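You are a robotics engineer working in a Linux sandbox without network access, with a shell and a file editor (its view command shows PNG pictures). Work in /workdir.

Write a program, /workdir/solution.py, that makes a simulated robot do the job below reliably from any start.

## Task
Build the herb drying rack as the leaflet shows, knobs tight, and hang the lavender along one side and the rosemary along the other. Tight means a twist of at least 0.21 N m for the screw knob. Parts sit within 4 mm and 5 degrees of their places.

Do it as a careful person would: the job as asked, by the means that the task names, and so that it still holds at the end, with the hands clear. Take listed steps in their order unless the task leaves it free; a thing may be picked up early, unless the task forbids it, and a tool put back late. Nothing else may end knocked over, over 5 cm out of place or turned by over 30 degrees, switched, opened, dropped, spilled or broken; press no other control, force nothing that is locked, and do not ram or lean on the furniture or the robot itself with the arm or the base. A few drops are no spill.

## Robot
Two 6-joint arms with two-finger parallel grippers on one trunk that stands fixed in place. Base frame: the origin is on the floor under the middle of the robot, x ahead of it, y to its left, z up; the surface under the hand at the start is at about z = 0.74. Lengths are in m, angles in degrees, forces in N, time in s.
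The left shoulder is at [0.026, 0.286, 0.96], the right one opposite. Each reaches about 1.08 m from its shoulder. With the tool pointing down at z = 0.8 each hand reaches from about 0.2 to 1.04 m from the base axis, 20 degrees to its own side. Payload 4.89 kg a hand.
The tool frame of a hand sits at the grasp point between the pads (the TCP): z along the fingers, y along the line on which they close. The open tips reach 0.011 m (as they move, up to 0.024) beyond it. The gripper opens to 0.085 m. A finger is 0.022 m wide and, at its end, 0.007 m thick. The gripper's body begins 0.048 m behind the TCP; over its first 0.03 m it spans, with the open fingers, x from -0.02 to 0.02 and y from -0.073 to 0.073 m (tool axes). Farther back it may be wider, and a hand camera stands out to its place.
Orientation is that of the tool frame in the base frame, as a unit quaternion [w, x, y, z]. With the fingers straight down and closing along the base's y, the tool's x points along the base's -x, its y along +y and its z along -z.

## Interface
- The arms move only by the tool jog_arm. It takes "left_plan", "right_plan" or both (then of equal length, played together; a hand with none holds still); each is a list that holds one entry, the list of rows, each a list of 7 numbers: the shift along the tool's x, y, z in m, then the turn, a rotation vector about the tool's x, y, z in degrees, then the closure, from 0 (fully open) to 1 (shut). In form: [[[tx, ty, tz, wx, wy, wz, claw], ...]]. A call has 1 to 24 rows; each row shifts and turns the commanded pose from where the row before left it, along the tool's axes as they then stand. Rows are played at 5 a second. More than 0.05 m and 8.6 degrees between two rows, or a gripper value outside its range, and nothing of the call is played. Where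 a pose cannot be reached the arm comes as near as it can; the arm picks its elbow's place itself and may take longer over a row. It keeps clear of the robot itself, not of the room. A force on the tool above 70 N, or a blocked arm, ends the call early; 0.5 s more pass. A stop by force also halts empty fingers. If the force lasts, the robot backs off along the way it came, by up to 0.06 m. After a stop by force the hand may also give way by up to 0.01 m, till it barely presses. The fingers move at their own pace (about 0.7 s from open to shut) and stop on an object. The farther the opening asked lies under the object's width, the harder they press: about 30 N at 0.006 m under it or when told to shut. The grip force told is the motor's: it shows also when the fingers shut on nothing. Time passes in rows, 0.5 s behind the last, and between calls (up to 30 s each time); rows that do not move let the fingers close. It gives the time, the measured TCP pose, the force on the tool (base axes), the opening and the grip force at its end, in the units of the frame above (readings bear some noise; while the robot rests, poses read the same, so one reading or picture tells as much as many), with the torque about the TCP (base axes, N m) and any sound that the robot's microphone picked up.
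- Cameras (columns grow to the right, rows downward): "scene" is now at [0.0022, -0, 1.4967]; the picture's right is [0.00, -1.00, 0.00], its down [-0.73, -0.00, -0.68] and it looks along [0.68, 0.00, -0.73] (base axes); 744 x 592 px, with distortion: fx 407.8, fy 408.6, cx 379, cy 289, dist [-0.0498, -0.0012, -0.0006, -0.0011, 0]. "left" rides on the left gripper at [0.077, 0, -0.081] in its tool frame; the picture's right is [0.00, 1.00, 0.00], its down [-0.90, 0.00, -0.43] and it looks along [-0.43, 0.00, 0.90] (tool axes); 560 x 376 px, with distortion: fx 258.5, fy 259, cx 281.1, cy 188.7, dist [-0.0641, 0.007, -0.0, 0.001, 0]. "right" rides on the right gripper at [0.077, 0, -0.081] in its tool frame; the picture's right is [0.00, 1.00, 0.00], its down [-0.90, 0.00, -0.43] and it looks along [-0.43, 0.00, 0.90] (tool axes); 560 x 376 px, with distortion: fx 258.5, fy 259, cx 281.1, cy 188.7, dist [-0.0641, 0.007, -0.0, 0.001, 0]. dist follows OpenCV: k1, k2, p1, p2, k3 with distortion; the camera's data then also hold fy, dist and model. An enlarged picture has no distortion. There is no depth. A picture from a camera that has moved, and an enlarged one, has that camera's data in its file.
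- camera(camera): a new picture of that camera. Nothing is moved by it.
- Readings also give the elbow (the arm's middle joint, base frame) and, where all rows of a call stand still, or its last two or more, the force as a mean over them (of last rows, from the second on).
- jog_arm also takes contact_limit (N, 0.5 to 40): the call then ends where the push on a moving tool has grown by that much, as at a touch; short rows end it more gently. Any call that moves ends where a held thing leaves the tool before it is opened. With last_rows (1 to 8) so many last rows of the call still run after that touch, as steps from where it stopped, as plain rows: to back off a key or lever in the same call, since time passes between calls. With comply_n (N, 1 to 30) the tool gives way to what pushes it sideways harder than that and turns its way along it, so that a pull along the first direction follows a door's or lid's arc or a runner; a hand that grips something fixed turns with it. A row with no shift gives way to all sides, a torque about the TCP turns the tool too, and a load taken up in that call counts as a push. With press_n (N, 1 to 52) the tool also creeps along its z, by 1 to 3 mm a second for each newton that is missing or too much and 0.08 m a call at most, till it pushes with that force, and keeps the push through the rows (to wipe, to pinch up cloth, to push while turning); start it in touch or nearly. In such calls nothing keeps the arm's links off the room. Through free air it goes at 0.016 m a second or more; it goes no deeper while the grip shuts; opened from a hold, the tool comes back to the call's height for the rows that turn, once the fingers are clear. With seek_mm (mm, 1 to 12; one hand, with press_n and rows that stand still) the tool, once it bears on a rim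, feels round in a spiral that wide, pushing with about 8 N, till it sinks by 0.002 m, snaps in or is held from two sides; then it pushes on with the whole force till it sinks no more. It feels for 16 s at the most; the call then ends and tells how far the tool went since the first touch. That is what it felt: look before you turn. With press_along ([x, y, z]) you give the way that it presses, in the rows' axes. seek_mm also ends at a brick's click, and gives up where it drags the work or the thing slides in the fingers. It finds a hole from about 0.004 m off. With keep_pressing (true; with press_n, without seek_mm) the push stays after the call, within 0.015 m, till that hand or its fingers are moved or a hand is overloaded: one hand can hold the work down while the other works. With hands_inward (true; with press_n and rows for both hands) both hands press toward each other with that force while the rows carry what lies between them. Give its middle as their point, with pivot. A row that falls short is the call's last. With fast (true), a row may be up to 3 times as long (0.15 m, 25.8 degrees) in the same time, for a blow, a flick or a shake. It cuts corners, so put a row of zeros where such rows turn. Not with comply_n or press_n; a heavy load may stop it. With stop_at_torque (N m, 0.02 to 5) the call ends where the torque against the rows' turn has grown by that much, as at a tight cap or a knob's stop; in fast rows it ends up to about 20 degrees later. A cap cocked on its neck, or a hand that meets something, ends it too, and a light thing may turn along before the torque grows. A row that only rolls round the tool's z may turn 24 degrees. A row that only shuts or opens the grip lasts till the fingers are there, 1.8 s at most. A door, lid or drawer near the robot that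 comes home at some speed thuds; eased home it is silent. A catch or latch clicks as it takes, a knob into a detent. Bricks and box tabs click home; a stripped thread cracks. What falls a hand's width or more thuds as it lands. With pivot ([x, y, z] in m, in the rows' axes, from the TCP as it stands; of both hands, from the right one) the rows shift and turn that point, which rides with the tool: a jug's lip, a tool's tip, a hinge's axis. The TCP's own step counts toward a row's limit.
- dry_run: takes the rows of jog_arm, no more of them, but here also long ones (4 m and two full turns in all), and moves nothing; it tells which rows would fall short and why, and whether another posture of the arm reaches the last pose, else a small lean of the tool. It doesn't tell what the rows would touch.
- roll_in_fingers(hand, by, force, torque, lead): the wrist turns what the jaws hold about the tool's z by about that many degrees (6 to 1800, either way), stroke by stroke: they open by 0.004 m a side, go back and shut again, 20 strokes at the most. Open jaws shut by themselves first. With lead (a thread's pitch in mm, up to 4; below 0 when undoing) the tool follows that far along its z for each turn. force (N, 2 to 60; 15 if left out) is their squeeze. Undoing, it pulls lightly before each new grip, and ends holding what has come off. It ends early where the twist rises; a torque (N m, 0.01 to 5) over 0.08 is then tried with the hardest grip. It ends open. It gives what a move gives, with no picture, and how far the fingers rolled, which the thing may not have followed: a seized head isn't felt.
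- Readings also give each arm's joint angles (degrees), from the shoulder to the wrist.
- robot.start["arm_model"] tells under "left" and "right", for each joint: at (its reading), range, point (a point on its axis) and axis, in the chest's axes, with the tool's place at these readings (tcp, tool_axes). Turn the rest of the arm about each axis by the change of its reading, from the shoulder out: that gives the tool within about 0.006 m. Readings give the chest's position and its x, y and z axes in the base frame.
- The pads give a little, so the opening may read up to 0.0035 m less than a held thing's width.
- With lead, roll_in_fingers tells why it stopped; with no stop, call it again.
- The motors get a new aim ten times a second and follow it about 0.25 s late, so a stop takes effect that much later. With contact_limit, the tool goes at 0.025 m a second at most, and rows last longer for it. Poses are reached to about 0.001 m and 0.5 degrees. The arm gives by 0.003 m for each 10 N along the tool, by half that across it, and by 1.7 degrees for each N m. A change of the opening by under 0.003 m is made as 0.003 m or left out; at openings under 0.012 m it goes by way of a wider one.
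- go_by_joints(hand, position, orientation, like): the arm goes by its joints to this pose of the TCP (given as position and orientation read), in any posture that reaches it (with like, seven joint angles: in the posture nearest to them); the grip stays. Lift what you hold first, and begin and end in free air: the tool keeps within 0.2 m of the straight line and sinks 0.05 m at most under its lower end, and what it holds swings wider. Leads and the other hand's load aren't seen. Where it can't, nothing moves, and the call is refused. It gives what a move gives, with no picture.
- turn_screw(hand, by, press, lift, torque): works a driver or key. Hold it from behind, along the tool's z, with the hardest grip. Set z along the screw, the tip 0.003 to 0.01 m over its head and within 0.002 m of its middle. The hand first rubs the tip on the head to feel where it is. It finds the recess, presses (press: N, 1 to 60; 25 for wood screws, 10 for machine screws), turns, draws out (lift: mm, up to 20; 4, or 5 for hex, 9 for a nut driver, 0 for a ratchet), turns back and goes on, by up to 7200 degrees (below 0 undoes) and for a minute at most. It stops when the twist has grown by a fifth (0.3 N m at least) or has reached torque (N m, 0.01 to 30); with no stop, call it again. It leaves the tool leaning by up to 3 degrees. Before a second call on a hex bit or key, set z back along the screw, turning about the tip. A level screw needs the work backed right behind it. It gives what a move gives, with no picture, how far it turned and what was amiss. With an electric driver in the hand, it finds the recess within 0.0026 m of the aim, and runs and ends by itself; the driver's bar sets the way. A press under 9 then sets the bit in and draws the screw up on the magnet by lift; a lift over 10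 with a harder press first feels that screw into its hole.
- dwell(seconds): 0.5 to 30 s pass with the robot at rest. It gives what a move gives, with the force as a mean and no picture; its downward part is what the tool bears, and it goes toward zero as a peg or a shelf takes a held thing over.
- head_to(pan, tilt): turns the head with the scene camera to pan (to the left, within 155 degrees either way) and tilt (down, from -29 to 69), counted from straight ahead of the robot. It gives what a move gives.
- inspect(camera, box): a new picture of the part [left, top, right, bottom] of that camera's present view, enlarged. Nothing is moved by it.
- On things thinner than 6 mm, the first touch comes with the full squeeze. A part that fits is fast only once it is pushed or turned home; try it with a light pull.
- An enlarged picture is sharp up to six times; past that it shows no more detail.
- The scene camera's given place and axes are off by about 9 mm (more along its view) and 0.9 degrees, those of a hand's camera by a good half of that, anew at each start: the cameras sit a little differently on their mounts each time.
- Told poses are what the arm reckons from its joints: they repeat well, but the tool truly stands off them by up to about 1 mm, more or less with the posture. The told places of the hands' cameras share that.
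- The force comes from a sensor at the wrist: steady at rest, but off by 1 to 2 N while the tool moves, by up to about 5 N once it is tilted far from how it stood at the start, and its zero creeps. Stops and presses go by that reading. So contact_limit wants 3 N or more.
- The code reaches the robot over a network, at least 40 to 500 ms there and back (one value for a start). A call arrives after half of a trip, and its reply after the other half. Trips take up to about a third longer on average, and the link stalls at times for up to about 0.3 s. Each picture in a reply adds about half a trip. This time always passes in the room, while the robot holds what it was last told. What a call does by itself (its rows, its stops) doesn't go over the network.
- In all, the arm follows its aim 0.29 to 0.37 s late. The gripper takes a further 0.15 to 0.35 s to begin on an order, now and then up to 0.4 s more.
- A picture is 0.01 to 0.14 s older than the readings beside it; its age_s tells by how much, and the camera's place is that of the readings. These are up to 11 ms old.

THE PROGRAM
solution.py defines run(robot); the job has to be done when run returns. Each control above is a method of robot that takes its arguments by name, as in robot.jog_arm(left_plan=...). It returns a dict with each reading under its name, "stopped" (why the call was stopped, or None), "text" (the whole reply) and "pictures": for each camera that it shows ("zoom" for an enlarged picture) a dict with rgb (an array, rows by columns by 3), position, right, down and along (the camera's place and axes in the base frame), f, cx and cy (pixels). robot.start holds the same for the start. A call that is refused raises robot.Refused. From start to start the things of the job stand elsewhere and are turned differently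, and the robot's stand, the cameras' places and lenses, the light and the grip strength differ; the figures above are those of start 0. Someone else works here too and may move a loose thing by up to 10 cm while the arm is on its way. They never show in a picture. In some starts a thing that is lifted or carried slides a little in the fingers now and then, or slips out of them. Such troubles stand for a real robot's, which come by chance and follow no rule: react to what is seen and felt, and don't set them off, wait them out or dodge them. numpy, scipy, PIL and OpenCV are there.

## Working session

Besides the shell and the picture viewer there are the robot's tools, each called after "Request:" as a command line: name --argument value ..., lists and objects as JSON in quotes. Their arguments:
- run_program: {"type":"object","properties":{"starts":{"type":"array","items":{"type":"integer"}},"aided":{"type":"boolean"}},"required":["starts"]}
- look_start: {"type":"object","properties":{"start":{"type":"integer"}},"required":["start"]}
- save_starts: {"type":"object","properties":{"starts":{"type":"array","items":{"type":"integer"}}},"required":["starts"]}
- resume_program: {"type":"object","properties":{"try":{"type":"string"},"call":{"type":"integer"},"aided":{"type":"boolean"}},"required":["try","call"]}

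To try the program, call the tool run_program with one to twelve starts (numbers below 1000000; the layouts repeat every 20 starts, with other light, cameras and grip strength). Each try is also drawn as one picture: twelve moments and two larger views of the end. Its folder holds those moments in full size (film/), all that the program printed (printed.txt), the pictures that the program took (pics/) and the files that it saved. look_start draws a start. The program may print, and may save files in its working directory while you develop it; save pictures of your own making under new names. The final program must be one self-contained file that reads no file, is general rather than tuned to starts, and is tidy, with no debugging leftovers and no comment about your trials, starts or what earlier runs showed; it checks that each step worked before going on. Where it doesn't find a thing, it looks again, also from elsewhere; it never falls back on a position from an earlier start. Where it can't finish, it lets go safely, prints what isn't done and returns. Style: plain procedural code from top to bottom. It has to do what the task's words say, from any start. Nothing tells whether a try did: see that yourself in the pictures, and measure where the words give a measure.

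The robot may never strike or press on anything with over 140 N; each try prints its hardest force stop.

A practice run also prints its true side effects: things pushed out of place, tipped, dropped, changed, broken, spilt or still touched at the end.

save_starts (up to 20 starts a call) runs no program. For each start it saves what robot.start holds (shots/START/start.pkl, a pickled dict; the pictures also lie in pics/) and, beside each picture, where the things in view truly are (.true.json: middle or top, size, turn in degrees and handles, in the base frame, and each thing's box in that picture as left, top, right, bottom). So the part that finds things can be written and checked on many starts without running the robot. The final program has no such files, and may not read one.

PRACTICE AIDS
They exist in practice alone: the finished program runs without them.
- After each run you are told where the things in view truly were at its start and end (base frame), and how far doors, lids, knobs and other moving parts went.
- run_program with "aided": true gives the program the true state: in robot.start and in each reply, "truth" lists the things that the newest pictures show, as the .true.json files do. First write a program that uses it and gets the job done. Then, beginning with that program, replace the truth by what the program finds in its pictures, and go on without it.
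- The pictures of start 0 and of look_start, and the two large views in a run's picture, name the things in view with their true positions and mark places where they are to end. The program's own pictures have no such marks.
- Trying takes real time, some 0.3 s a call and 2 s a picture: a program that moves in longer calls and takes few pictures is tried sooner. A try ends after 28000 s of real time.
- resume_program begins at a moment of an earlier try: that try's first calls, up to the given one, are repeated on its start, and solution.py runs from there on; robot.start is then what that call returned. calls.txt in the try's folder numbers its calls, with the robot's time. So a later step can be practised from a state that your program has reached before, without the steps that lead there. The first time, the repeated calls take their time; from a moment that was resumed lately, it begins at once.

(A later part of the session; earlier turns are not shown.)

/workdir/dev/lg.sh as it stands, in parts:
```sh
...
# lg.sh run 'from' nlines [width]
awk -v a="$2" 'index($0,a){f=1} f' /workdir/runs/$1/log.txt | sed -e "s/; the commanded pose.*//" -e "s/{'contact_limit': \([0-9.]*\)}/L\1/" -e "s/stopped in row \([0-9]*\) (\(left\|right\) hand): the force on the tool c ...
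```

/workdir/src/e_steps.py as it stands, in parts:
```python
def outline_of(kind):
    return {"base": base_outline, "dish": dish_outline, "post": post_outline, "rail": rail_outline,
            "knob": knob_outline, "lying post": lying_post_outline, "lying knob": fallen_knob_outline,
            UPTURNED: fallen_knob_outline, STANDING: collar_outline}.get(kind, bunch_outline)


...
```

```bash
cd /workdir; head -c 1500 runs/033_start74/printed.txt; echo; grep -v "^pic" runs/033_start74/log.txt | awk '/^== post/{f=1} f' | sed -e 's/_outline//' -e 's/ T=\[[^]]*\]//' -e "s/; the commanded pose.*//" -e "s/{'contact_limit': \([0-9.]*\)}/L\1/" -e 's/  */ /g' | cut -c1-190 | head -100
```

```text
Trying again: the rail is not where it was.
Trying again: the rail is not where it was.
Trying again: the left hand was stopped: stopped in row 16 (left hand): the force on the tool passed its limit at 78 N (the readings are from after the stop); the commanded pose is now the measured one.
Trying again: the left hand was stopped: stopped in row 13 (left hand): the force on the tool passed its limit at 76 N (the readings are from after the stop); the commanded pose is now the measured one.
Trying again: the left hand was stopped: stopped in row 13 (left hand): the force on the tool passed its limit at 78 N (the readings are from after the stop); the commanded pose is now the measured one.
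Trying again: the left hand was stopped: stopped in row 12 (left hand): the force on the tool passed its limit at 70 N (the readings are from after the stop); the commanded pose is now the measured one.
Trying again: the left hand was stopped: stopped in row 12 (left hand): the force on the tool passed its limit at 70 N (the readings are from after the stop); the commanded pose is now the measured one.
Trying again: the left hand was stopped: stopped in row 12 (left hand): the force on the tool passed its limit at 70 N (the readings are from after the stop); the commanded pose is now the measured one.
Trying again: the left hand was stopped: stopped in row 12 (left hand): the force on the tool passed its limit at 70 N (the readings are from after the stop); the commanded pose is now the measu
== post 1 0 94.3
 t=99 l p=[813.1 397.3 998. ] z=[ 0.3 -0.2] yaw=-0.3 F=[-0.1, 0.2, 0.4] w=68.0 g=0 
spot post [[0.62, 0.792, 0.402, 0.0], [0.465, 0.795, 0.472, 0.0]]
FIT [16] post sup=0.93 m=15 at=[796.4 402. 927.9] yaw=-0.2 d=[ 3.9 -0.5 -0.7] [-0.1 0. -0.2] err=[ 1.4 -0.2 -1.1] tilt=0
 t=101 l p=[796.6 401.5 961.8] z=[ 0.3 -0.3] yaw=-0.3 F=[-0.3, -0.2, 1.0] w=39.9 g=0 
FIT [16, 17] post sup=0.87 m=14 at=[796.6 402.1 927.9] yaw=-0.7 d=[ 0.2 0.2 -0.1] [-0. -0. -0.5] err=[ 1.6 0.1 -1.1] tilt=0
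 t=104 l p=[797.7 401.5 916.8] z=[-0.5 -0.4] yaw=-0.7 F=[0.0, -0.4, 1.0] w=39.9 g=0 L4.0 
 t=106 l p=[797.7 401.6 916.5] z=[-0.4 -0.4] yaw=-0.7 F=[-0.1, 0.1, 1.1] w=21.9 g=42 
 t=107 l p=[798. 401.9 956.8] z=[-0.1 0.3] yaw=-0.7 F=[-0.1, -0.4, -1.2] w=21.9 g=43 
 t=110 l p=[658.7 54.4 961.1] z=[-0.5 -0.3] yaw=-3.7 F=[-0.5, -0.3, -0.6] w=21.9 g=43 
FIT [18] held_post sup=0.93 m=16 at=[658.4 54.4 970.4] yaw=-3.8 d=[ 1.4 0. -2.1] [ 0.1 0.4 -0.1] err=[ 2. -0.4 -0.6] tilt=0
FIT [18] base sup=0.97 m=8 at=[666.5 179.9 768.7] yaw=-93.9 d=[0.3 0.4 0.1] [ 0. -0. 0.] err=[ 1.5 -1.1 -1.3] tilt=0
 t=113 l p=[657. 53.8 950. ] z=[ 0.2 -0.7] yaw=-4.4 F=[-0.5, 0.2, -0.2] w=21.9 g=43 L4.0 
 t=114 l p=[657. 53.8 949.5] z=[ 0.1 -0.2] yaw=-3.8 F=[-0.2, 0.0, -0.4] w=21.9 g=42 
miss [ 0.4 -0.4 -0. ]
 t=116 l p=[657.4 54. 922.1] z=[ 0.1 -0.2] yaw=-3.8 F=[-0.5, 0.4, 1.0] w=21.9 g=43 L3.0 ['stopped in row 8 (left hand): the force on the tool changed by as much as was asked
set_down [0. 0.6 0.2]
 t=118 l p=[657.4 54. 922.1] z=[ 0.1 -0.2] yaw=-3.8 F=[-0.3, 0.3, 0.3] w=39.9 g=0 
 t=120 l p=[ 677.4 53.5 1001.6] z=[-0.2 -0.3] yaw=-3.8 F=[-0.5, 0.2, 0.2] w=39.9 g=0 
FIT [19] post sup=0.90 m=14 at=[658.2 54.5 931.8] yaw=-3.7 d=[0.6 0.1 0.6] [0. 0.1 0.2] err=[ 2. -0.4 -0.2] tilt=0
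confirm post 1 [0.6 0.1 0.6] [0. 0.1 0.2] 0.9
== post -1 0 119.7
 t=123 l p=[813.3 469.9 999.7] z=[0.2 0.2] yaw=-0.1 F=[-0.7, 0.2, 0.3] w=39.9 g=0 
spot post [[0.619, 0.795, 0.477, 0.0], [0.108, 0.762, 0.522, 0.0]]
FIT [20] post sup=0.96 m=16 at=[797.8 477.2 928.4] yaw=-0.6 d=[ 2.8 -0.3 -0.2] [-0.2 0.1 -0.6] err=[ 0.7 -0.1 -0.6] tilt=0
 t=125 l p=[798.3 476.4 963. ] z=[0.1 0.3] yaw=-0.6 F=[-0.5, 0.2, 0.4] w=39.9 g=0 
FIT [20, 21] post sup=0.82 m=15 at=[798. 477.2 928.1] yaw=-1.0 d=[ 0.2 -0. -0.3] [-0.1 0. -0.4] err=[ 1. 0.1 -0.9] tilt=0
 t=129 l p=[798.6 476.7 918.3] z=[ 0.2 -0.3] yaw=-1.2 F=[-0.5, 0.3, 0.7] w=39.9 g=0 L4.0 
 t=130 l p=[798.6 476.7 918.5] z=[ 0.2 -0.3] yaw=-1.2 F=[-0.3, 0.1, 0.5] w=21.9 g=43 
 t=132 l p=[798.7 476.4 958.3] z=[-0.1 0.2] yaw=-1.2 F=[-0.8, -0.1, -0.6] w=21.9 g=43 
 t=134 l p=[674.8 305.8 963.3] z=[-0. -0.2] yaw=-4.2 F=[-0.2, -0.3, -0.1] w=21.9 g=43 
FIT [22] held_post sup=0.94 m=16 at=[675.6 305.6 973.3] yaw=-3.9 d=[ 1.2 -0.2 0.2] [-0. 0.3 -0. ] err=[ 1.8 -0.3 -0.7] tilt=0
FIT [22] base sup=1.00 m=8 at=[666.7 180.3 768.6] yaw=-93.9 d=[-0.1 0.6 0. ] [ 0. 0. -0.] err=[ 1.7 -0.7 -1.4] tilt=0
 t=137 l p=[674.9 305.7 949.6] z=[0.4 0.1] yaw=-4.1 F=[0.1, -0.5, -0.5] w=21.9 g=43 L4.0 
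 t=138 l p=[674.9 305.7 949.7] z=[0.4 0.1] yaw=-4.1 F=[0.1, -0.5, -0.6] w=21.9 g=42 
miss [ 0.1 -0.4 -0. ]
 t=140 l p=[675.3 305.5 921.7] z=[0.4 0.1] yaw=-4.1 F=[-0.6, -0.6, 0.9] w=21.9 g=43 L3.0 ['stopped in row 8 (left hand): the force on the tool changed by as much as was asked
set_down [0.3 0.2 0.4]
 t=142 l p=[675.3 305.5 921.7] z=[0.4 0.1] yaw=-4.1 F=[-0.6, 0.0, 0.4] w=39.9 g=0 
 t=144 l p=[ 693.7 305.1 1001.2] z=[ 0.2 -0.2] yaw=-4.1 F=[-1.0, 0.3, 0.0] w=39.9 g=0 
FIT [23] post sup=0.87 m=12 at=[675.6 306.2 931.6] yaw=-3.6 d=[1. 0.4 0.5] [0. 0.1 0.3] err=[ 1.4 -0.7 -0.4] tilt=0
confirm post -1 [1. 0.4 0.5] [0. 0.1 0.3] 0.87
STATE post t=143.7
== rail 0 0 143.7
 t=147 l p=[688.9 553.2 883.7] z=[-0.2 -0. ] yaw=0.3 F=[-0.6, -0.2, 0.6] w=39.9 g=0 
spot rail [[0.284, 0.68, 0.552, 0.0]]
FIT [24] rail sup=0.98 m=20 at=[674.6 552.7 755.1] yaw=-1.2 d=[-5.4 0.2 0.4] [ 0.1 0.1 -1.2] err=[ 0.5 -0.3 -0.9] tilt=0
 t=150 l p=[672.8 552.5 792.8] z=[-0.2 -0.2] yaw=-1.2 F=[-0.8, 0.2, -0.4] w=66.8 g=0 
FIT [24, 25] rail sup=0.91 m=18 at=[674.8 552.9 755.3] yaw=-1.2 d=[0.2 0.1 0.2] [0. 0.1 0. ] err=[ 0.8 -0.1 -0.7] tilt=0
 t=153 l p=[674.4 553.1 764.8] z=[-0.2 -0.1] yaw=-1.2 F=[0.3, -0.3, 0.8] w=66.8 g=0 L4.0 
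 t=155 l p=[674.4 553. 764.8] z=[-0.2 -0.1] yaw=-1.2 F=[0.2, -0.2, 0.8] w=58.0 g=42 
 t=160 l p=[667.8 180.5 998.1] z=[ 0.1 -0.1] yaw=-93.6 F=[-0.6, -0.4, -0.9] w=58.0 g=43 
FIT [26] rail sup=0.91 m=15 at=[667.3 179.7 988.3] yaw=-93.6 d=[ 0.3 -0.1 -0.1] [ 0. -0.1 -0. ] err=[ 0.3 -1.3 -0.7] tilt=0
 t=163 l p=[667.4 181.5 981.1] z=[ 0.2 -0.1] yaw=-93.9 F=[-0.4, -0.1, -0.7] w=58.0 g=42 L4.0 
 t=164 l p=[667.4 181.5 981.4] z=[ 0.2 -0.1] yaw=-93.9 F=[-0.8, 0.1, -0.5] w=58.0 g=43 
miss [-0.3 -0.5 -0. ]
 t=166 l p=[667.7 181.2 952.7] z=[ 0.2 -0. ] yaw=-93.9 F=[-0.8, 0.1, 1.4] w=58.0 g=42 L3.0 ['stopped in row 8 (left hand): the force on the tool changed by as much as was asked
set_down [ 0.6 0.2 -0.7]
 t=168 l p=[667.6 181.2 952.7] z=[ 0.2 -0. ] yaw=-93.9 F=[-0.9, 0.2, 0.5] w=68.3 g=0 
 t=172 l p=[ 667.3 180.6 1044.6] z=[-0.4 -0.1] yaw=-3.8 F=[-0.8, 0.4, -0.4] w=68.3 g=0 
FIT [27] rail sup=0.94 m=17 at=[667.4 180.8 943.3] yaw=-94.1 d=[-0.5 0.5 -0.4] [-0.5 0. -0.1] err=[ 1.4 -0.2 -0.7] tilt=0
confirm rail 0 [-0.5 0.5 -0.4] [-0.5 0. -0.1] 0.94
STATE rail t=171.7
== knob -1 0 171.7
 t=176 l p=[775.2 480.5 824.4] z=[0.2 0.1] yaw=-0.1 F=[-0.5, 0.3, 0.6] w=68.3 g=0 
spot knob [[0.979, 0.73, 0.48, 0.0], [0.964, 0.72, 0.387, 0.0], [0.162, 0.805, 0.545, 0.0], [0.125, 0.807, 0.417, 0.0], [0.106, 0.782, 0.415, 0.0]]
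FIT [28] knob sup=0.94 m=14 at=[730.1 478.6 763.5] yaw=-0.0 d=[ 0.1 -1.4 -0.1] [-0. -0. -0.] err=[ 1.1 -0.4 -1. ] tilt=0
 t=178 l p=[729.5 479.3 800. ] z=[0.1 0. ] yaw=-0.1 F=[-0.6, 0.1, 0.0] w=36.4 g=0 
FIT [28, 29] knob sup=0.88 m=11 at=[730.1 478.8 763.7] yaw=-0.0 d=[-0. 0.2 0.2] [-0. 0. -0.] err=[ 1.1 -0.2 -0.8] tilt=0
 t=181 l p=[729.9 479.2 771.5] z=[0.1 0. ] yaw=-0.0 F=[-0.5, 0.1, 0.5] w=36.4 g=0 L4.0 
 t=182 l p=[729.8 479.2 771.5] z=[0.1 0. ] yaw=-0.0 F=[-0.7, 0.2, 0.6] w=28.1 g=43 
 t=186 l p=[ 676.7 306.1 1011.8] z=[ 0.1 -0.1] yaw=-0.0 F=[-0.5, 0.4, 0.2] w=28.1 g=42 
FIT [30] knob sup=0.81 m=10 at=[ 677.2 306.2 1004. ] yaw=-0.0 d=[ 0.3 -0.1 -0.2] [ 0.1 -0. -0. ] err=[ 1.2 0.2 -1.5] tilt=1
FIT [30] outline sup=0.90 m=10 at=[668.3 181.4 943.3] yaw=-93.9 d=[-0.6 0.8 -0.1] [-0. -0. 0.2] err=[ 2.2 0.4 -0.7] tilt=0
FIT [30] stud sup=0.91 m=9 at=[676. 306.7 931.3] yaw=0.0 d=[-0.7 -0.4 -0. ] [ 0. -0. 0.] err=[ 2. -0.3 -0.7] tilt=0
 t=188 l p=[675.8 307.2 989.2] z=[0.1 0.1] yaw=-0.1 F=[-1.0, 0.2, 0.2] w=28.1 g=43 L4.0 
 t=189 l p=[675.8 307.2 989.2] z=[0.1 0.1] yaw=-0.1 F=[-0.9, 0.3, 0.3] w=28.1 g=43 
miss [-0.3 -0.4 -0. ]
 t=191 l p=[675.9 306.9 982.4] z=[-0. -0.2] yaw=-0.1 F=[-0.3, -0.5, -1.8] w=28.1 g=42 L3.0 ['stopped in row 4 (left hand): the force on the tool changed by as much as was asked
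set_down [ 0.4 0.1 10.1]
 t=192 l p=[ 675.9 307.1 1012.9] z=[0.1 0.1] yaw=-0.1 F=[-0.3, 0.2, -1.9] w=28.1 g=42 
FIT [31] knob sup=0.89 m=8 at=[ 676.2 306.8 1004.8] yaw=-0.0 d=[ 0.2 0. -0.2] [-0. 0. -0.] err=[ 1.2 -0.2 -1.7] tilt=0
FIT [31] outline sup=0.29 m=-7 at=[670.1 187.1 943.3] yaw=-94.3 d=[-6.4 2.2 0. ] [ 0. 0. -0.2] err=[ 3. 5.1 -19.7] tilt=8
TROUBLE the rail is not where it was
== knob -1 1 191.8
 t=194 l p=[ 676.2 305.8 1012. ] z=[0.1 0. ] yaw=-0.1 F=[-0.4, -0.2, -1.4] w=28.1 g=43 
FIT [32] knob sup=0.89 m=9 at=[ 676.8 305.5 1003.8] yaw=-0.0 d=[ 0.2 0. -0.2] [-0. 0. -0.] err=[ 1.8 -0.5 -1.7] tilt=0
FIT [32] outline sup=0.39 m=-6 at=[670.4 186.5 943.4] yaw=-94.3 d=[-5.9 2.6 0. ] [ 0. 0. -0.2] err=[ 3.4 4.5 -19.6] tilt=8
TROUBLE the rail is not where it was
== knob -1 2 193.9
 t=198 l p=[733.2 482.8 964.9] z=[0.3 0.3] yaw=-0.1 F=[-1.8, -1.0, 5.4] w=27.5 g=43 ['stops so far: 1, the hardest at 78 N', 'stopped in row 16 (left hand): the force on the tool passed its 
TROUBLE the left hand was stopped: stopped in row 16 (left hand): the force on the tool passed its limit at 78 N (the readings are from after the stop)
== knob -1 3 198.1
 t=201 l p=[733.9 478.5 965. ] z=[0.4 0.1] yaw=-0.1 F=[-1.4, -0.9, 5.9] w=27.5 g=42 ['stops so far: 2, the hardest at 78 N', 'stopped in row 13 (left hand): the force on the tool passed its 
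TROUBLE the left hand was stopped: stopped in row 13 (left hand): the force on the tool passed its limit at 76 N (the readings are from after the stop)
== knob -1 4 201.3
 t=204 l p=[734.1 480.6 965.2] z=[0.4 0.3] yaw=-0.1 F=[-1.1, -0.4, 6.1] w=27.5 g=43 ['stops so far: 3, the hardest at 78 N', 'stopped in row 13 (left hand): the force on the tool passed its 
TROUBLE the left hand was stopped: stopped in row 13 (left hand): the force on the tool passed its limit at 78 N (the readings are from after the stop)
== knob -1 5 204.4
 t=208 l p=[729.9 479.2 965.3] z=[0.8 0.2] yaw=-0.2 F=[-0.8, -0.6, 1.3] w=27.5 g=43 ['stops so far: 4, the hardest at 78 N', 'stopped in row 12 (left hand): the force on the tool passed its 
```

View /workdir/runs/033_start74/film.png

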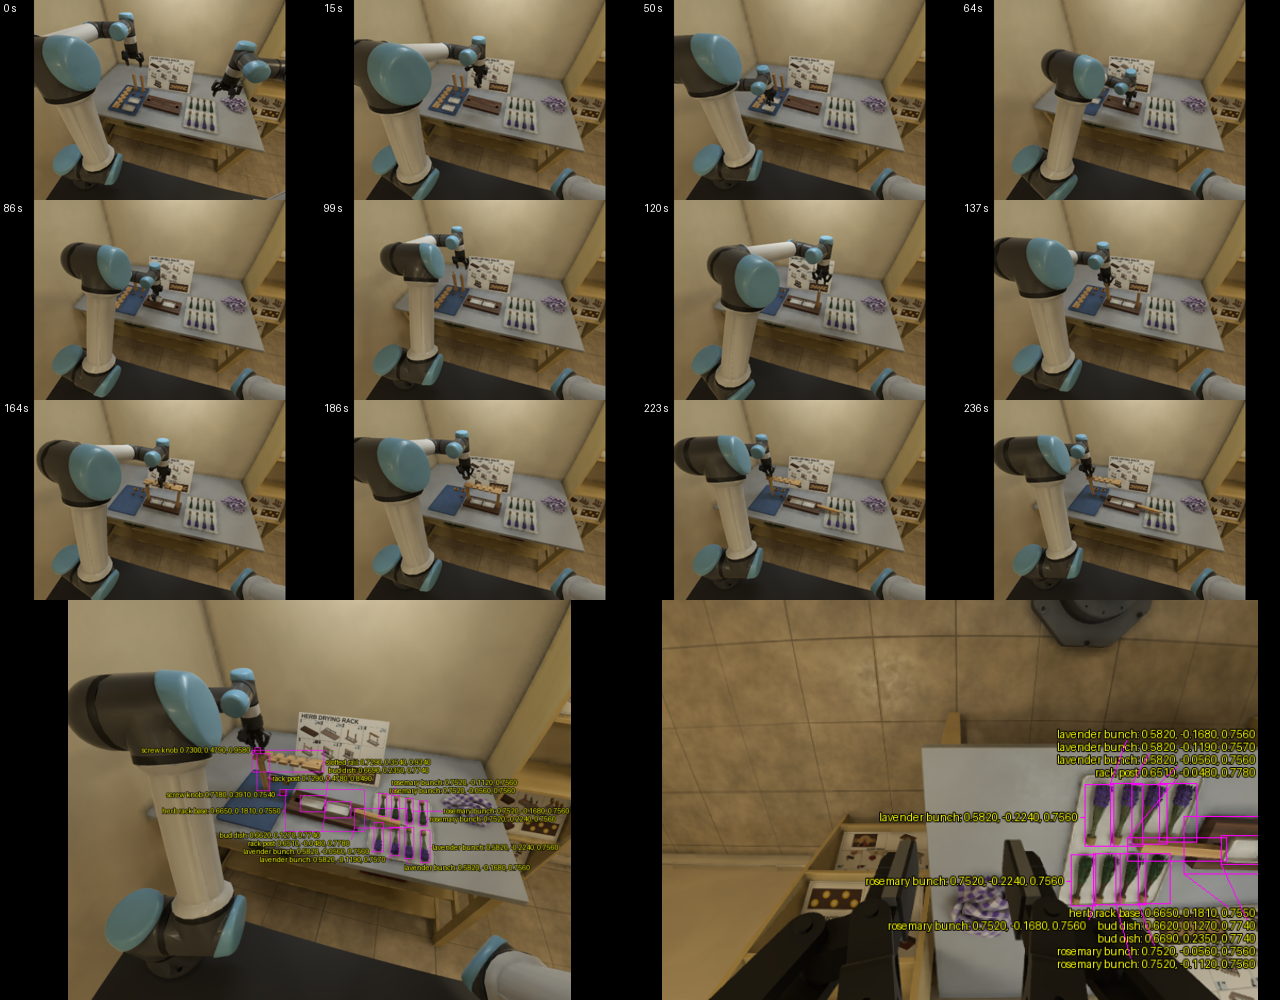

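```bash
cd /workdir; for d in runs/01[4-9]* runs/02[01]* runs/033*; do [ -f $d/log.txt ] && awk -v d=$d '/^==/{k=$2} /^  t=.* l p=/{prev=last; last=$0} /^set_down/ && k=="knob"{match(last,/F=\[[^]]*\]/); f=substr(last,RSTART,RLENGTH); match(prev,/F=\[[^]]*\]/); g=substr(prev,RSTART,RLENGTH); match(last,/in row [0-9]+/); r=substr(last,RSTART,RLENGTH); gsub(/[][]/," "); print $4, $2, $3, substr(d,6), g, f, r}' $d/log.txt; done | sort -n > /tmp/knobs.txt; wc -l /tmp/knobs.txt; cut -d' ' -f1 /tmp/knobs.txt | tr '\n' ' '; echo; tail -22 /tmp/knobs.txt; head -4 /tmp/knobs.txt
```

```text
103 /tmp/knobs.txt
3.3 3.6 4.1 4.2 4.2 4.2 4.3 4.3 4.3 4.3 4.3 4.3 4.4 4.4 4.4 4.4 4.4 4.5 4.5 4.6 4.6 4.6 4.6 4.6 4.6 4.6 4.6 4.6 4.6 4.7 4.7 4.7 4.7 4.7 4.7 4.8 4.8 4.8 4.8 4.8 4.8 4.8 4.8 4.8 4.9 4.9 4.9 5. 5. 5. 5. 5. 5. 5.1 5.1 5.1 5.1 5.1 5.1 5.1 5.1 5.2 5.2 5.2 5.2 5.2 5.2 5.2 5.2 5.2 5.2 5.2 5.2 5.3 5.3 5.3 5.3 5.3 5.4 5.4 5.4 5.4 5.5 5.6 5.7 5.8 5.8 6. 6. 6.3 6.6 6.9 10.1 10.6 12.6 13. 13.1 13.1 13.1 13.1 13.3 13.4 14.2 
5.4 0.7 0.1 021_start65 F=[0.5, -0.8, -0.1] F=[0.6, -0.7, 0.4] in row 5
5.5 0.3 -0.6 014_start47 F=[0.6, 1.0, 1.9] F=[0.1, 0.8, 2.2] in row 5
5.6 -0.6 0.3 016_start63 F=[0.9, 0.2, 0.1] F=[-0.1, 0.0, 1.2] in row 5
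5.7 0. 0.3 021_start63 F=[-0.2, -0.5, 0.4] F=[-0.3, -0.6, 0.8] in row 5
5.8 0. 0.4 015_start44 F=[-0.1, 0.1, 0.1] F=[-0.2, -0.2, 0.8] in row 5
5.8 0.5 0.4 021_start66 F=[0.4, -0.9, 0.7] F=[0.2, -0.8, 1.2] in row 5
6. -0.4 -0.1 033_start77 F=[-0.1, -0.6, 0.6] F=[-0.1, 0.3, 1.3] in row 5
6. 0.4 0.7 016_start61 F=[0.3, 0.0, 0.1] F=[0.3, 0.0, 1.4] in row 5
6.3 0.2 -0.4 033_start73 F=[-1.2, -0.7, -0.4] F=[-1.0, -0.6, 0.5] in row 5
6.6 0.1 -0.3 016_start57 F=[-0.1, 0.4, 0.7] F=[0.0, 0.3, 1.6] in row 5
6.9 -0. -0.5 014_start49 F=[-0.3, -0.5, -0.4] F=[-2.9, -0.3, -5.1] in row 4
10.1 0.4 0.1 033_start74 F=[-0.9, 0.3, 0.3] F=[-0.3, -0.5, -1.8] in row 4
10.6 0.5 0.3 014_start47 F=[1.1, 0.1, 0.3] F=[0.0, 1.2, 2.5] in row 4
12.6 -0.3 0. 016_start57 F=[0.3, 0.3, 0.7] F=[0.2, 0.0, 1.3] in row 3
13. 0.6 0.8 016_start57 F=[-0.2, 0.1, 0.2] F=[-0.1, 0.3, 1.5] in row 3
13.1 -0.4 0.3 016_start57 F=[0.2, 0.0, 0.3] F=[0.0, 0.5, 1.5] in row 3
13.1 0.1 -0. 016_start57 F=[0.2, 0.9, 0.8] F=[-0.3, 0.0, 1.9] in row 3
13.1 0.2 -0.2 016_start57 F=[-0.4, 0.4, 0.4] F=[-0.4, 0.6, 1.1] in row 3
13.1 0.7 0. 016_start57 F=[0.2, -0.1, 0.3] F=[-0.1, 0.4, 1.8] in row 3
13.3 -0.2 0.4 016_start57 F=[-0.2, 0.3, 0.5] F=[-0.3, 0.3, 1.6] in row 3
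13.4 0.6 0.3 016_start57 F=[-0.2, 0.2, 0.1] F=[-0.3, 0.1, 1.2] in row 3
14.2 0.6 0.5 016_start57 F=[-0.1, -0.3, 0.2] F=[0.0, 0.1, 1.2] in row 3
3.3 0.1 1. 033_start76 F=[0.3, 0.2, 0.5] F=[0.2, 0.4, 0.8] in row 5
3.6 0.9 -0.5 021_start66 F=[0.3, -0.8, -0.3] F=[-0.1, -1.5, 1.2] in row 5
4.1 0.3 -0.2 021_start65 F=[-0.2, -1.1, 0.7] F=[0.2, -1.1, 1.0] in row 5
4.2 -0. 0. 033_start75 F=[0.1, 0.1, 0.6] F=[0.7, -0.1, 0.9] in row 5
```

```bash
cd /workdir; for r in 58 61 79; do echo "--- $r"; grep -v "^pic" runs/033_start$r/log.txt | grep -B3 -A16 -m1 "the held thing left" | sed -e 's/_outline//' -e 's/ T=\[[^]]*\]//' -e "s/; the commanded pose.*//" -e "s/{'contact_limit': \([0-9.]*\)}/L\1/" -e 's/  */ /g' | cut -c1-170; done
```

```text
--- 58
FIT [31, 32] rail sup=0.95 m=19 at=[853.9 477.8 755.5] yaw=-33.2 d=[-0.3 0.1 0. ] [-0. -0.1 -0. ] err=[-1.1 -0.3 -0.5] tilt=0
 t=193 l p=[854.7 477.3 765.7] z=[ 0.1 -0.2] yaw=-33.3 F=[-0.1, -0.1, 0.8] w=66.7 g=0 L4.0 
 t=196 l p=[854.7 477.2 765.8] z=[ 0.1 -0.4] yaw=-33.3 F=[0.1, -1.1, 0.4] w=58.1 g=34 
 t=199 l p=[ 761.4 181.4 1028.8] z=[0. 0.] yaw=-70.6 F=[0.5, -0.6, -0.4] w=4.1 g=0 ['stopped in row 14 (left hand): the held thing left the tool
TROUBLE the left hand was stopped: stopped in row 14 (left hand): the held thing left the tool
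== rail 0 1 199.3
 t=201 l p=[ 761.4 181.8 1028.8] z=[0. 0.] yaw=-70.6 F=[0.3, -0.3, -0.2] w=67.5 g=0 
 t=204 l p=[ 746.7 135.3 1044. ] z=[0. 0.1] yaw=13.4 F=[0.9, -0.1, 0.2] w=67.5 g=0 
FIT [33] rail sup=0.28 m=-10 at=[749.2 136.7 943.9] yaw=-77.5 d=[-1.3 2.6 -0. ] [ 0.1 0.1 -0.7] err=[ -64.8 -117.3 181.9] tilt=5
 t=208 l p=[768.3 163.3 905.4] z=[-0.2 -0.3] yaw=-70.6 F=[-0.5, -0.4, 0.4] w=67.5 g=0 
spot rail [[0.198, 0.819, 0.247, 104.0]]
FIT [34] rail sup=0.76 m=5 at=[813.9 253.3 757.6] yaw=-73.9 d=[-6.9 -3.1 2.6] [1. 1.3 2.1] err=[-0. -0.5 -4.4] tilt=5
 t=213 l p=[819.2 234.1 887.7] z=[0.1 0.3] yaw=-73.9 F=[0.5, -0.7, -0.1] w=67.5 g=0 
spot rail [[0.278, 0.816, 0.243, 108.0]]
FIT [35] rail sup=0.96 m=9 at=[813.1 253.3 761.6] yaw=-73.4 d=[-10.6 -0.1 6.6] [ 2.1 3.2 -1.4] err=[-0.8 -0.3 -0.4] tilt=5
TROUBLE there is no room for the hand around the rail
== rail 0 2 212.6
 t=216 l p=[819. 234.3 891.6] z=[ 0.1 -0.2] yaw=-73.4 F=[0.3, -1.2, 0.9] w=67.5 g=0 
spot rail [[0.276, 0.816, 0.246, 108.0]]
FIT [36] rail sup=0.95 m=9 at=[812.9 253.2 761.6] yaw=-73.4 d=[-7.9 -0.3 6.6] [ 1.9 3.2 -1.4] err=[-1. -0.4 -0.4] tilt=5
--- 61
 t=120 l p=[745.2 348.7 918.4] z=[-0.1 0. ] yaw=0.7 F=[0.0, 0.1, 0.4] w=39.9 g=0 L4.0 
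 t=122 l p=[745.2 348.7 918.4] z=[-0.1 0. ] yaw=0.7 F=[0.1, 0.3, 0.6] w=22.0 g=39 
 t=123 l p=[745.1 348.6 957.9] z=[-0.1 0. ] yaw=0.7 F=[0.0, 0.0, -0.8] w=22.0 g=38 
 t=125 l p=[ 741.2 259.6 1009. ] z=[0.3 0. ] yaw=8.5 F=[-0.4, 0.5, -0.2] w=0.0 g=31 ['stopped in row 5 (left hand): the held thing left the tool
TROUBLE the left hand was stopped: stopped in row 5 (left hand): the held thing left the tool
== post 1 1 125.1
 t=127 l p=[ 741.2 260. 1009.1] z=[ 0.3 -0.1] yaw=8.5 F=[-0.3, 0.3, 0.1] w=31.8 g=0 
 t=129 l p=[ 754.3 136.9 1001.5] z=[ 0.1 -0.1] yaw=20.4 F=[0.0, -0.2, 0.3] w=31.8 g=0 
FIT [21] post sup=0.36 m=-7 at=[738.1 129.8 931.4] yaw=20.6 d=[ 2.1 -0.6 0.1] [0. 0. 0.3] err=[ -7.9 -121.2 71.4] tilt=88
 t=131 l p=[771.3 264.4 999. ] z=[-0.1 0.2] yaw=8.1 F=[0.1, -0.4, 0.4] w=31.8 g=0 
spot post []
 t=134 l p=[773.1 420.9 998. ] z=[-0.1 -0.3] yaw=0.0 F=[0.1, 0.0, 0.4] w=31.8 g=0 
spot post [[0.606, 0.742, 0.425, 0.0], [0.142, 0.655, 0.475, 0.0], [0.135, 0.712, 0.47, 0.0]]
FIT [23] post sup=0.87 m=15 at=[744.2 423.8 930.2] yaw=0.3 d=[ 1.7 -1.2 1.4] [-0.1 0.1 0.3] err=[-0. -0.4 1.2] tilt=0
 t=136 l p=[744.4 423.5 964.9] z=[ 0.1 -0. ] yaw=-0.0 F=[0.2, 0.2, 0.3] w=39.9 g=0 
FIT [23, 24] post sup=0.82 m=14 at=[744.5 423.6 929. ] yaw=0.3 d=[ 0.4 -0.1 -1.2] [ 0.1 0.1 -0. ] err=[ 0.4 -0.2 -0. ] tilt=0
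 t=140 l p=[744.4 423.5 917.7] z=[-0.2 0.2] yaw=0.3 F=[-0.2, -0.1, 0.4] w=39.9 g=0 L4.0 
 t=141 l p=[744.4 423.5 917.8] z=[-0.2 0.2] yaw=0.3 F=[-0.2, 0.0, 0.7] w=22.0 g=39 
 t=143 l p=[744.2 423.4 958.3] z=[-0.2 0.1] yaw=0.3 F=[-0.2, 0.3, -1.3] w=22.0 g=39 
 t=146 l p=[736.3 129.3 962.4] z=[-0.1 -0.2] yaw=20.4 F=[-0.2, -0.1, -0.1] w=22.0 g=39 
--- 79
FIT [30, 31] rail sup=0.91 m=14 at=[569.1 568.4 756.6] yaw=-1.1 d=[-0.3 0.2 -0. ] [ 0. -0.2 -0. ] err=[ 1.1 -0.6 0.6] tilt=0
 t=180 l p=[568.5 568.5 766.5] z=[ 0. -0.3] yaw=-0.9 F=[0.3, 0.5, 0.4] w=66.7 g=0 L4.0 
 t=182 l p=[568.4 568.5 766.6] z=[-0.1 0. ] yaw=-0.9 F=[0.6, 0.2, 0.2] w=58.0 g=33 
 t=186 l p=[ 605.6 260.3 1028.2] z=[0.1 0.4] yaw=-65.1 F=[-0.2, 0.3, 0.0] w=23.9 g=2 ['heard: thud', 'stopped in row 16 (left hand): the held thing left the tool
TROUBLE the left hand was stopped: stopped in row 16 (left hand): the held thing left the tool
== rail 0 1 186.4
 t=188 l p=[ 605.5 260.5 1028.5] z=[0.2 0.3] yaw=-65.0 F=[0.1, 0.3, 0.1] w=68.8 g=0 
 t=192 l p=[ 616.7 180.2 1044.8] z=[0.1 0. ] yaw=7.9 F=[0.0, 0.3, 0.5] w=68.8 g=0 
FIT [32] rail sup=0.27 m=-11 at=[622.9 182.1 944.6] yaw=-82.4 d=[-1.1 6.3 0.1] [-0. 0.1 -0.2] err=[105.9 -39.9 192.6] tilt=180
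 t=196 l p=[614.6 241.5 905.1] z=[-0.2 -0.2] yaw=-65.0 F=[0.1, 0.1, 0.4] w=68.8 g=0 
spot rail [[0.143, 0.516, 0.222, 96.0]]
FIT [33] rail sup=0.25 m=-9 at=[515.6 230. 755.2] yaw=-82.6 d=[-7.8 0.5 -0.3] [-0. 0.3 1.4] err=[-1.4 8. 3.2] tilt=180
 t=201 l p=[722.5 512.8 886.6] z=[0.2 0.1] yaw=-84.1 F=[0.0, 0.2, 1.2] w=68.8 g=0 
spot rail []
 t=207 l p=[ 399.4 500.1 1149.7] z=[ 0.1 -0.1] yaw=0.0 F=[0.3, 0.0, 0.2] w=68.8 g=0 
 t=207 r p=[ 400.1 -499.7 1149.1] z=[-0. -0.2] yaw=0.0 F=[0.0, 0.4, -0.1] w=39.6 g=0 
spot rail [[0.479, 0.53, 0.227, 96.0], [0.106, 0.758, 0.062, 176.0]]
 t=215 l p=[531.5 207.3 885.6] z=[0. 0.2] yaw=-84.1 F=[-0.2, 0.2, 1.1] w=68.8 g=0 
spot rail [[0.264, 0.52, 0.205, 96.0]]
FIT [36] rail sup=0.44 m=-2 at=[519.9 200.5 753.9] yaw=-83.5 d=[ 4.5 -0.6 -1.5] [ 0.1 -0.1 0.5] err=[ 2.9 -21.5 1.9] tilt=180
```

```bash
cd /workdir; grep "lying" runs/033_start61/log.txt | sed -e 's/_outline//' -e 's/  */ /g' | cut -c1-150 | head -12; grep -B1 "spot lying" runs/033_start61/log.txt | grep ^pic | head -5; grep -A3 "spot rail" runs/033_start79/log.txt | grep FIT | cut -c1-60 | head -8
```

```text
spot lying post [[0.548, 0.768, 0.27, 93.0], [0.167, 0.683, 0.49, 18.0], [0.164, 0.743, 0.477, 81.0], [0.163, 0.548, 0.49, 21.0], [0.148, 0.74, 0.422,
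spot lying post [[0.348, 0.742, 0.252, 93.0], [0.18, 0.742, 0.202, 96.0], [0.162, 0.742, 0.302, 99.0]]
FIT [36] lying_post sup=0.70 m=2 at=[743.4 154. 757.8] yaw=90.1 d=[4. 4.1 5.1] [-2.9 -0.5 -0. ] err=[ -2.7 -16.1 -20.5] tilt=88
spot lying post [[0.223, 0.557, 0.494, 18.0], [0.194, 0.667, 0.499, 165.0], [0.132, 0.717, 0.491, 159.0]]
spot lying post [[0.403, 0.743, 0.273, 90.0], [0.194, 0.668, 0.498, 165.0], [0.157, 0.745, 0.323, 81.0], [0.122, 0.718, 0.503, 27.0]]
FIT [38] lying_post sup=0.56 m=6 at=[742.7 181.2 754. ] yaw=89.6 d=[ 0.1 0.3 -1. ] [-0.4 -0.6 0. ] err=[ -2.8 11.2 -24.2] tilt=88
spot lying post [[0.507, 0.75, 0.252, 90.0], [0.24, 0.588, -0.223, 87.0], [0.186, 0.748, 0.302, 81.0], [0.164, 0.585, -0.273, 90.0], [0.152, 0.59, -0.
spot lying post [[0.356, 0.745, 0.267, 90.0], [0.208, 0.745, 0.217, 96.0], [0.107, 0.747, 0.167, 90.0]]
FIT [40] lying_post sup=0.61 m=4 at=[744.3 174.2 755.8] yaw=89.8 d=[ 2. 0.7 -0.2] [-0.2 -1.4 -0. ] err=[ -1.4 4.2 -21.1] tilt=88
spot lying post [[0.153, 0.585, -0.233, 87.0], [0.105, 0.583, -0.283, 87.0]]
spot lying post [[0.403, 0.743, 0.253, 93.0], [0.174, 0.745, 0.303, 81.0], [0.163, 0.743, 0.201, 96.0], [0.107, 0.648, 0.128, 90.0]]
FIT [42] lying_post sup=0.57 m=4 at=[742.7 163.1 753.9] yaw=89.8 d=[ 0.1 5. -3.1] [-3.2 0.4 -0. ] err=[ -3.1 -6.9 -25.6] tilt=88
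pic 35 scene f=508
pic 36 left f=231
pic 37 left f=231
pic 38 left f=231
pic 39 left f=231
FIT [29] rail_outline sup=0.94 m=13 at=[569.3 568.3 756.6] y
FIT [30] rail_outline sup=0.94 m=14 at=[569.4 568.2 756.6] y
FIT [33] rail_outline sup=0.25 m=-9 at=[515.6 230.  755.2] y
FIT [36] rail_outline sup=0.44 m=-2 at=[519.9 200.5 753.9] y
FIT [37] rail_outline sup=0.33 m=-9 at=[780.5 -11.8 754.5] y
FIT [39] rail_outline sup=0.44 m=-2 at=[519.6 200.2 754.1] y
FIT [42] rail_outline sup=0.32 m=-6 at=[518.7 212.1 754.3] y
FIT [42] rail_outline sup=0.15 m=-10 at=[416.8 107.4 755.5] 
```

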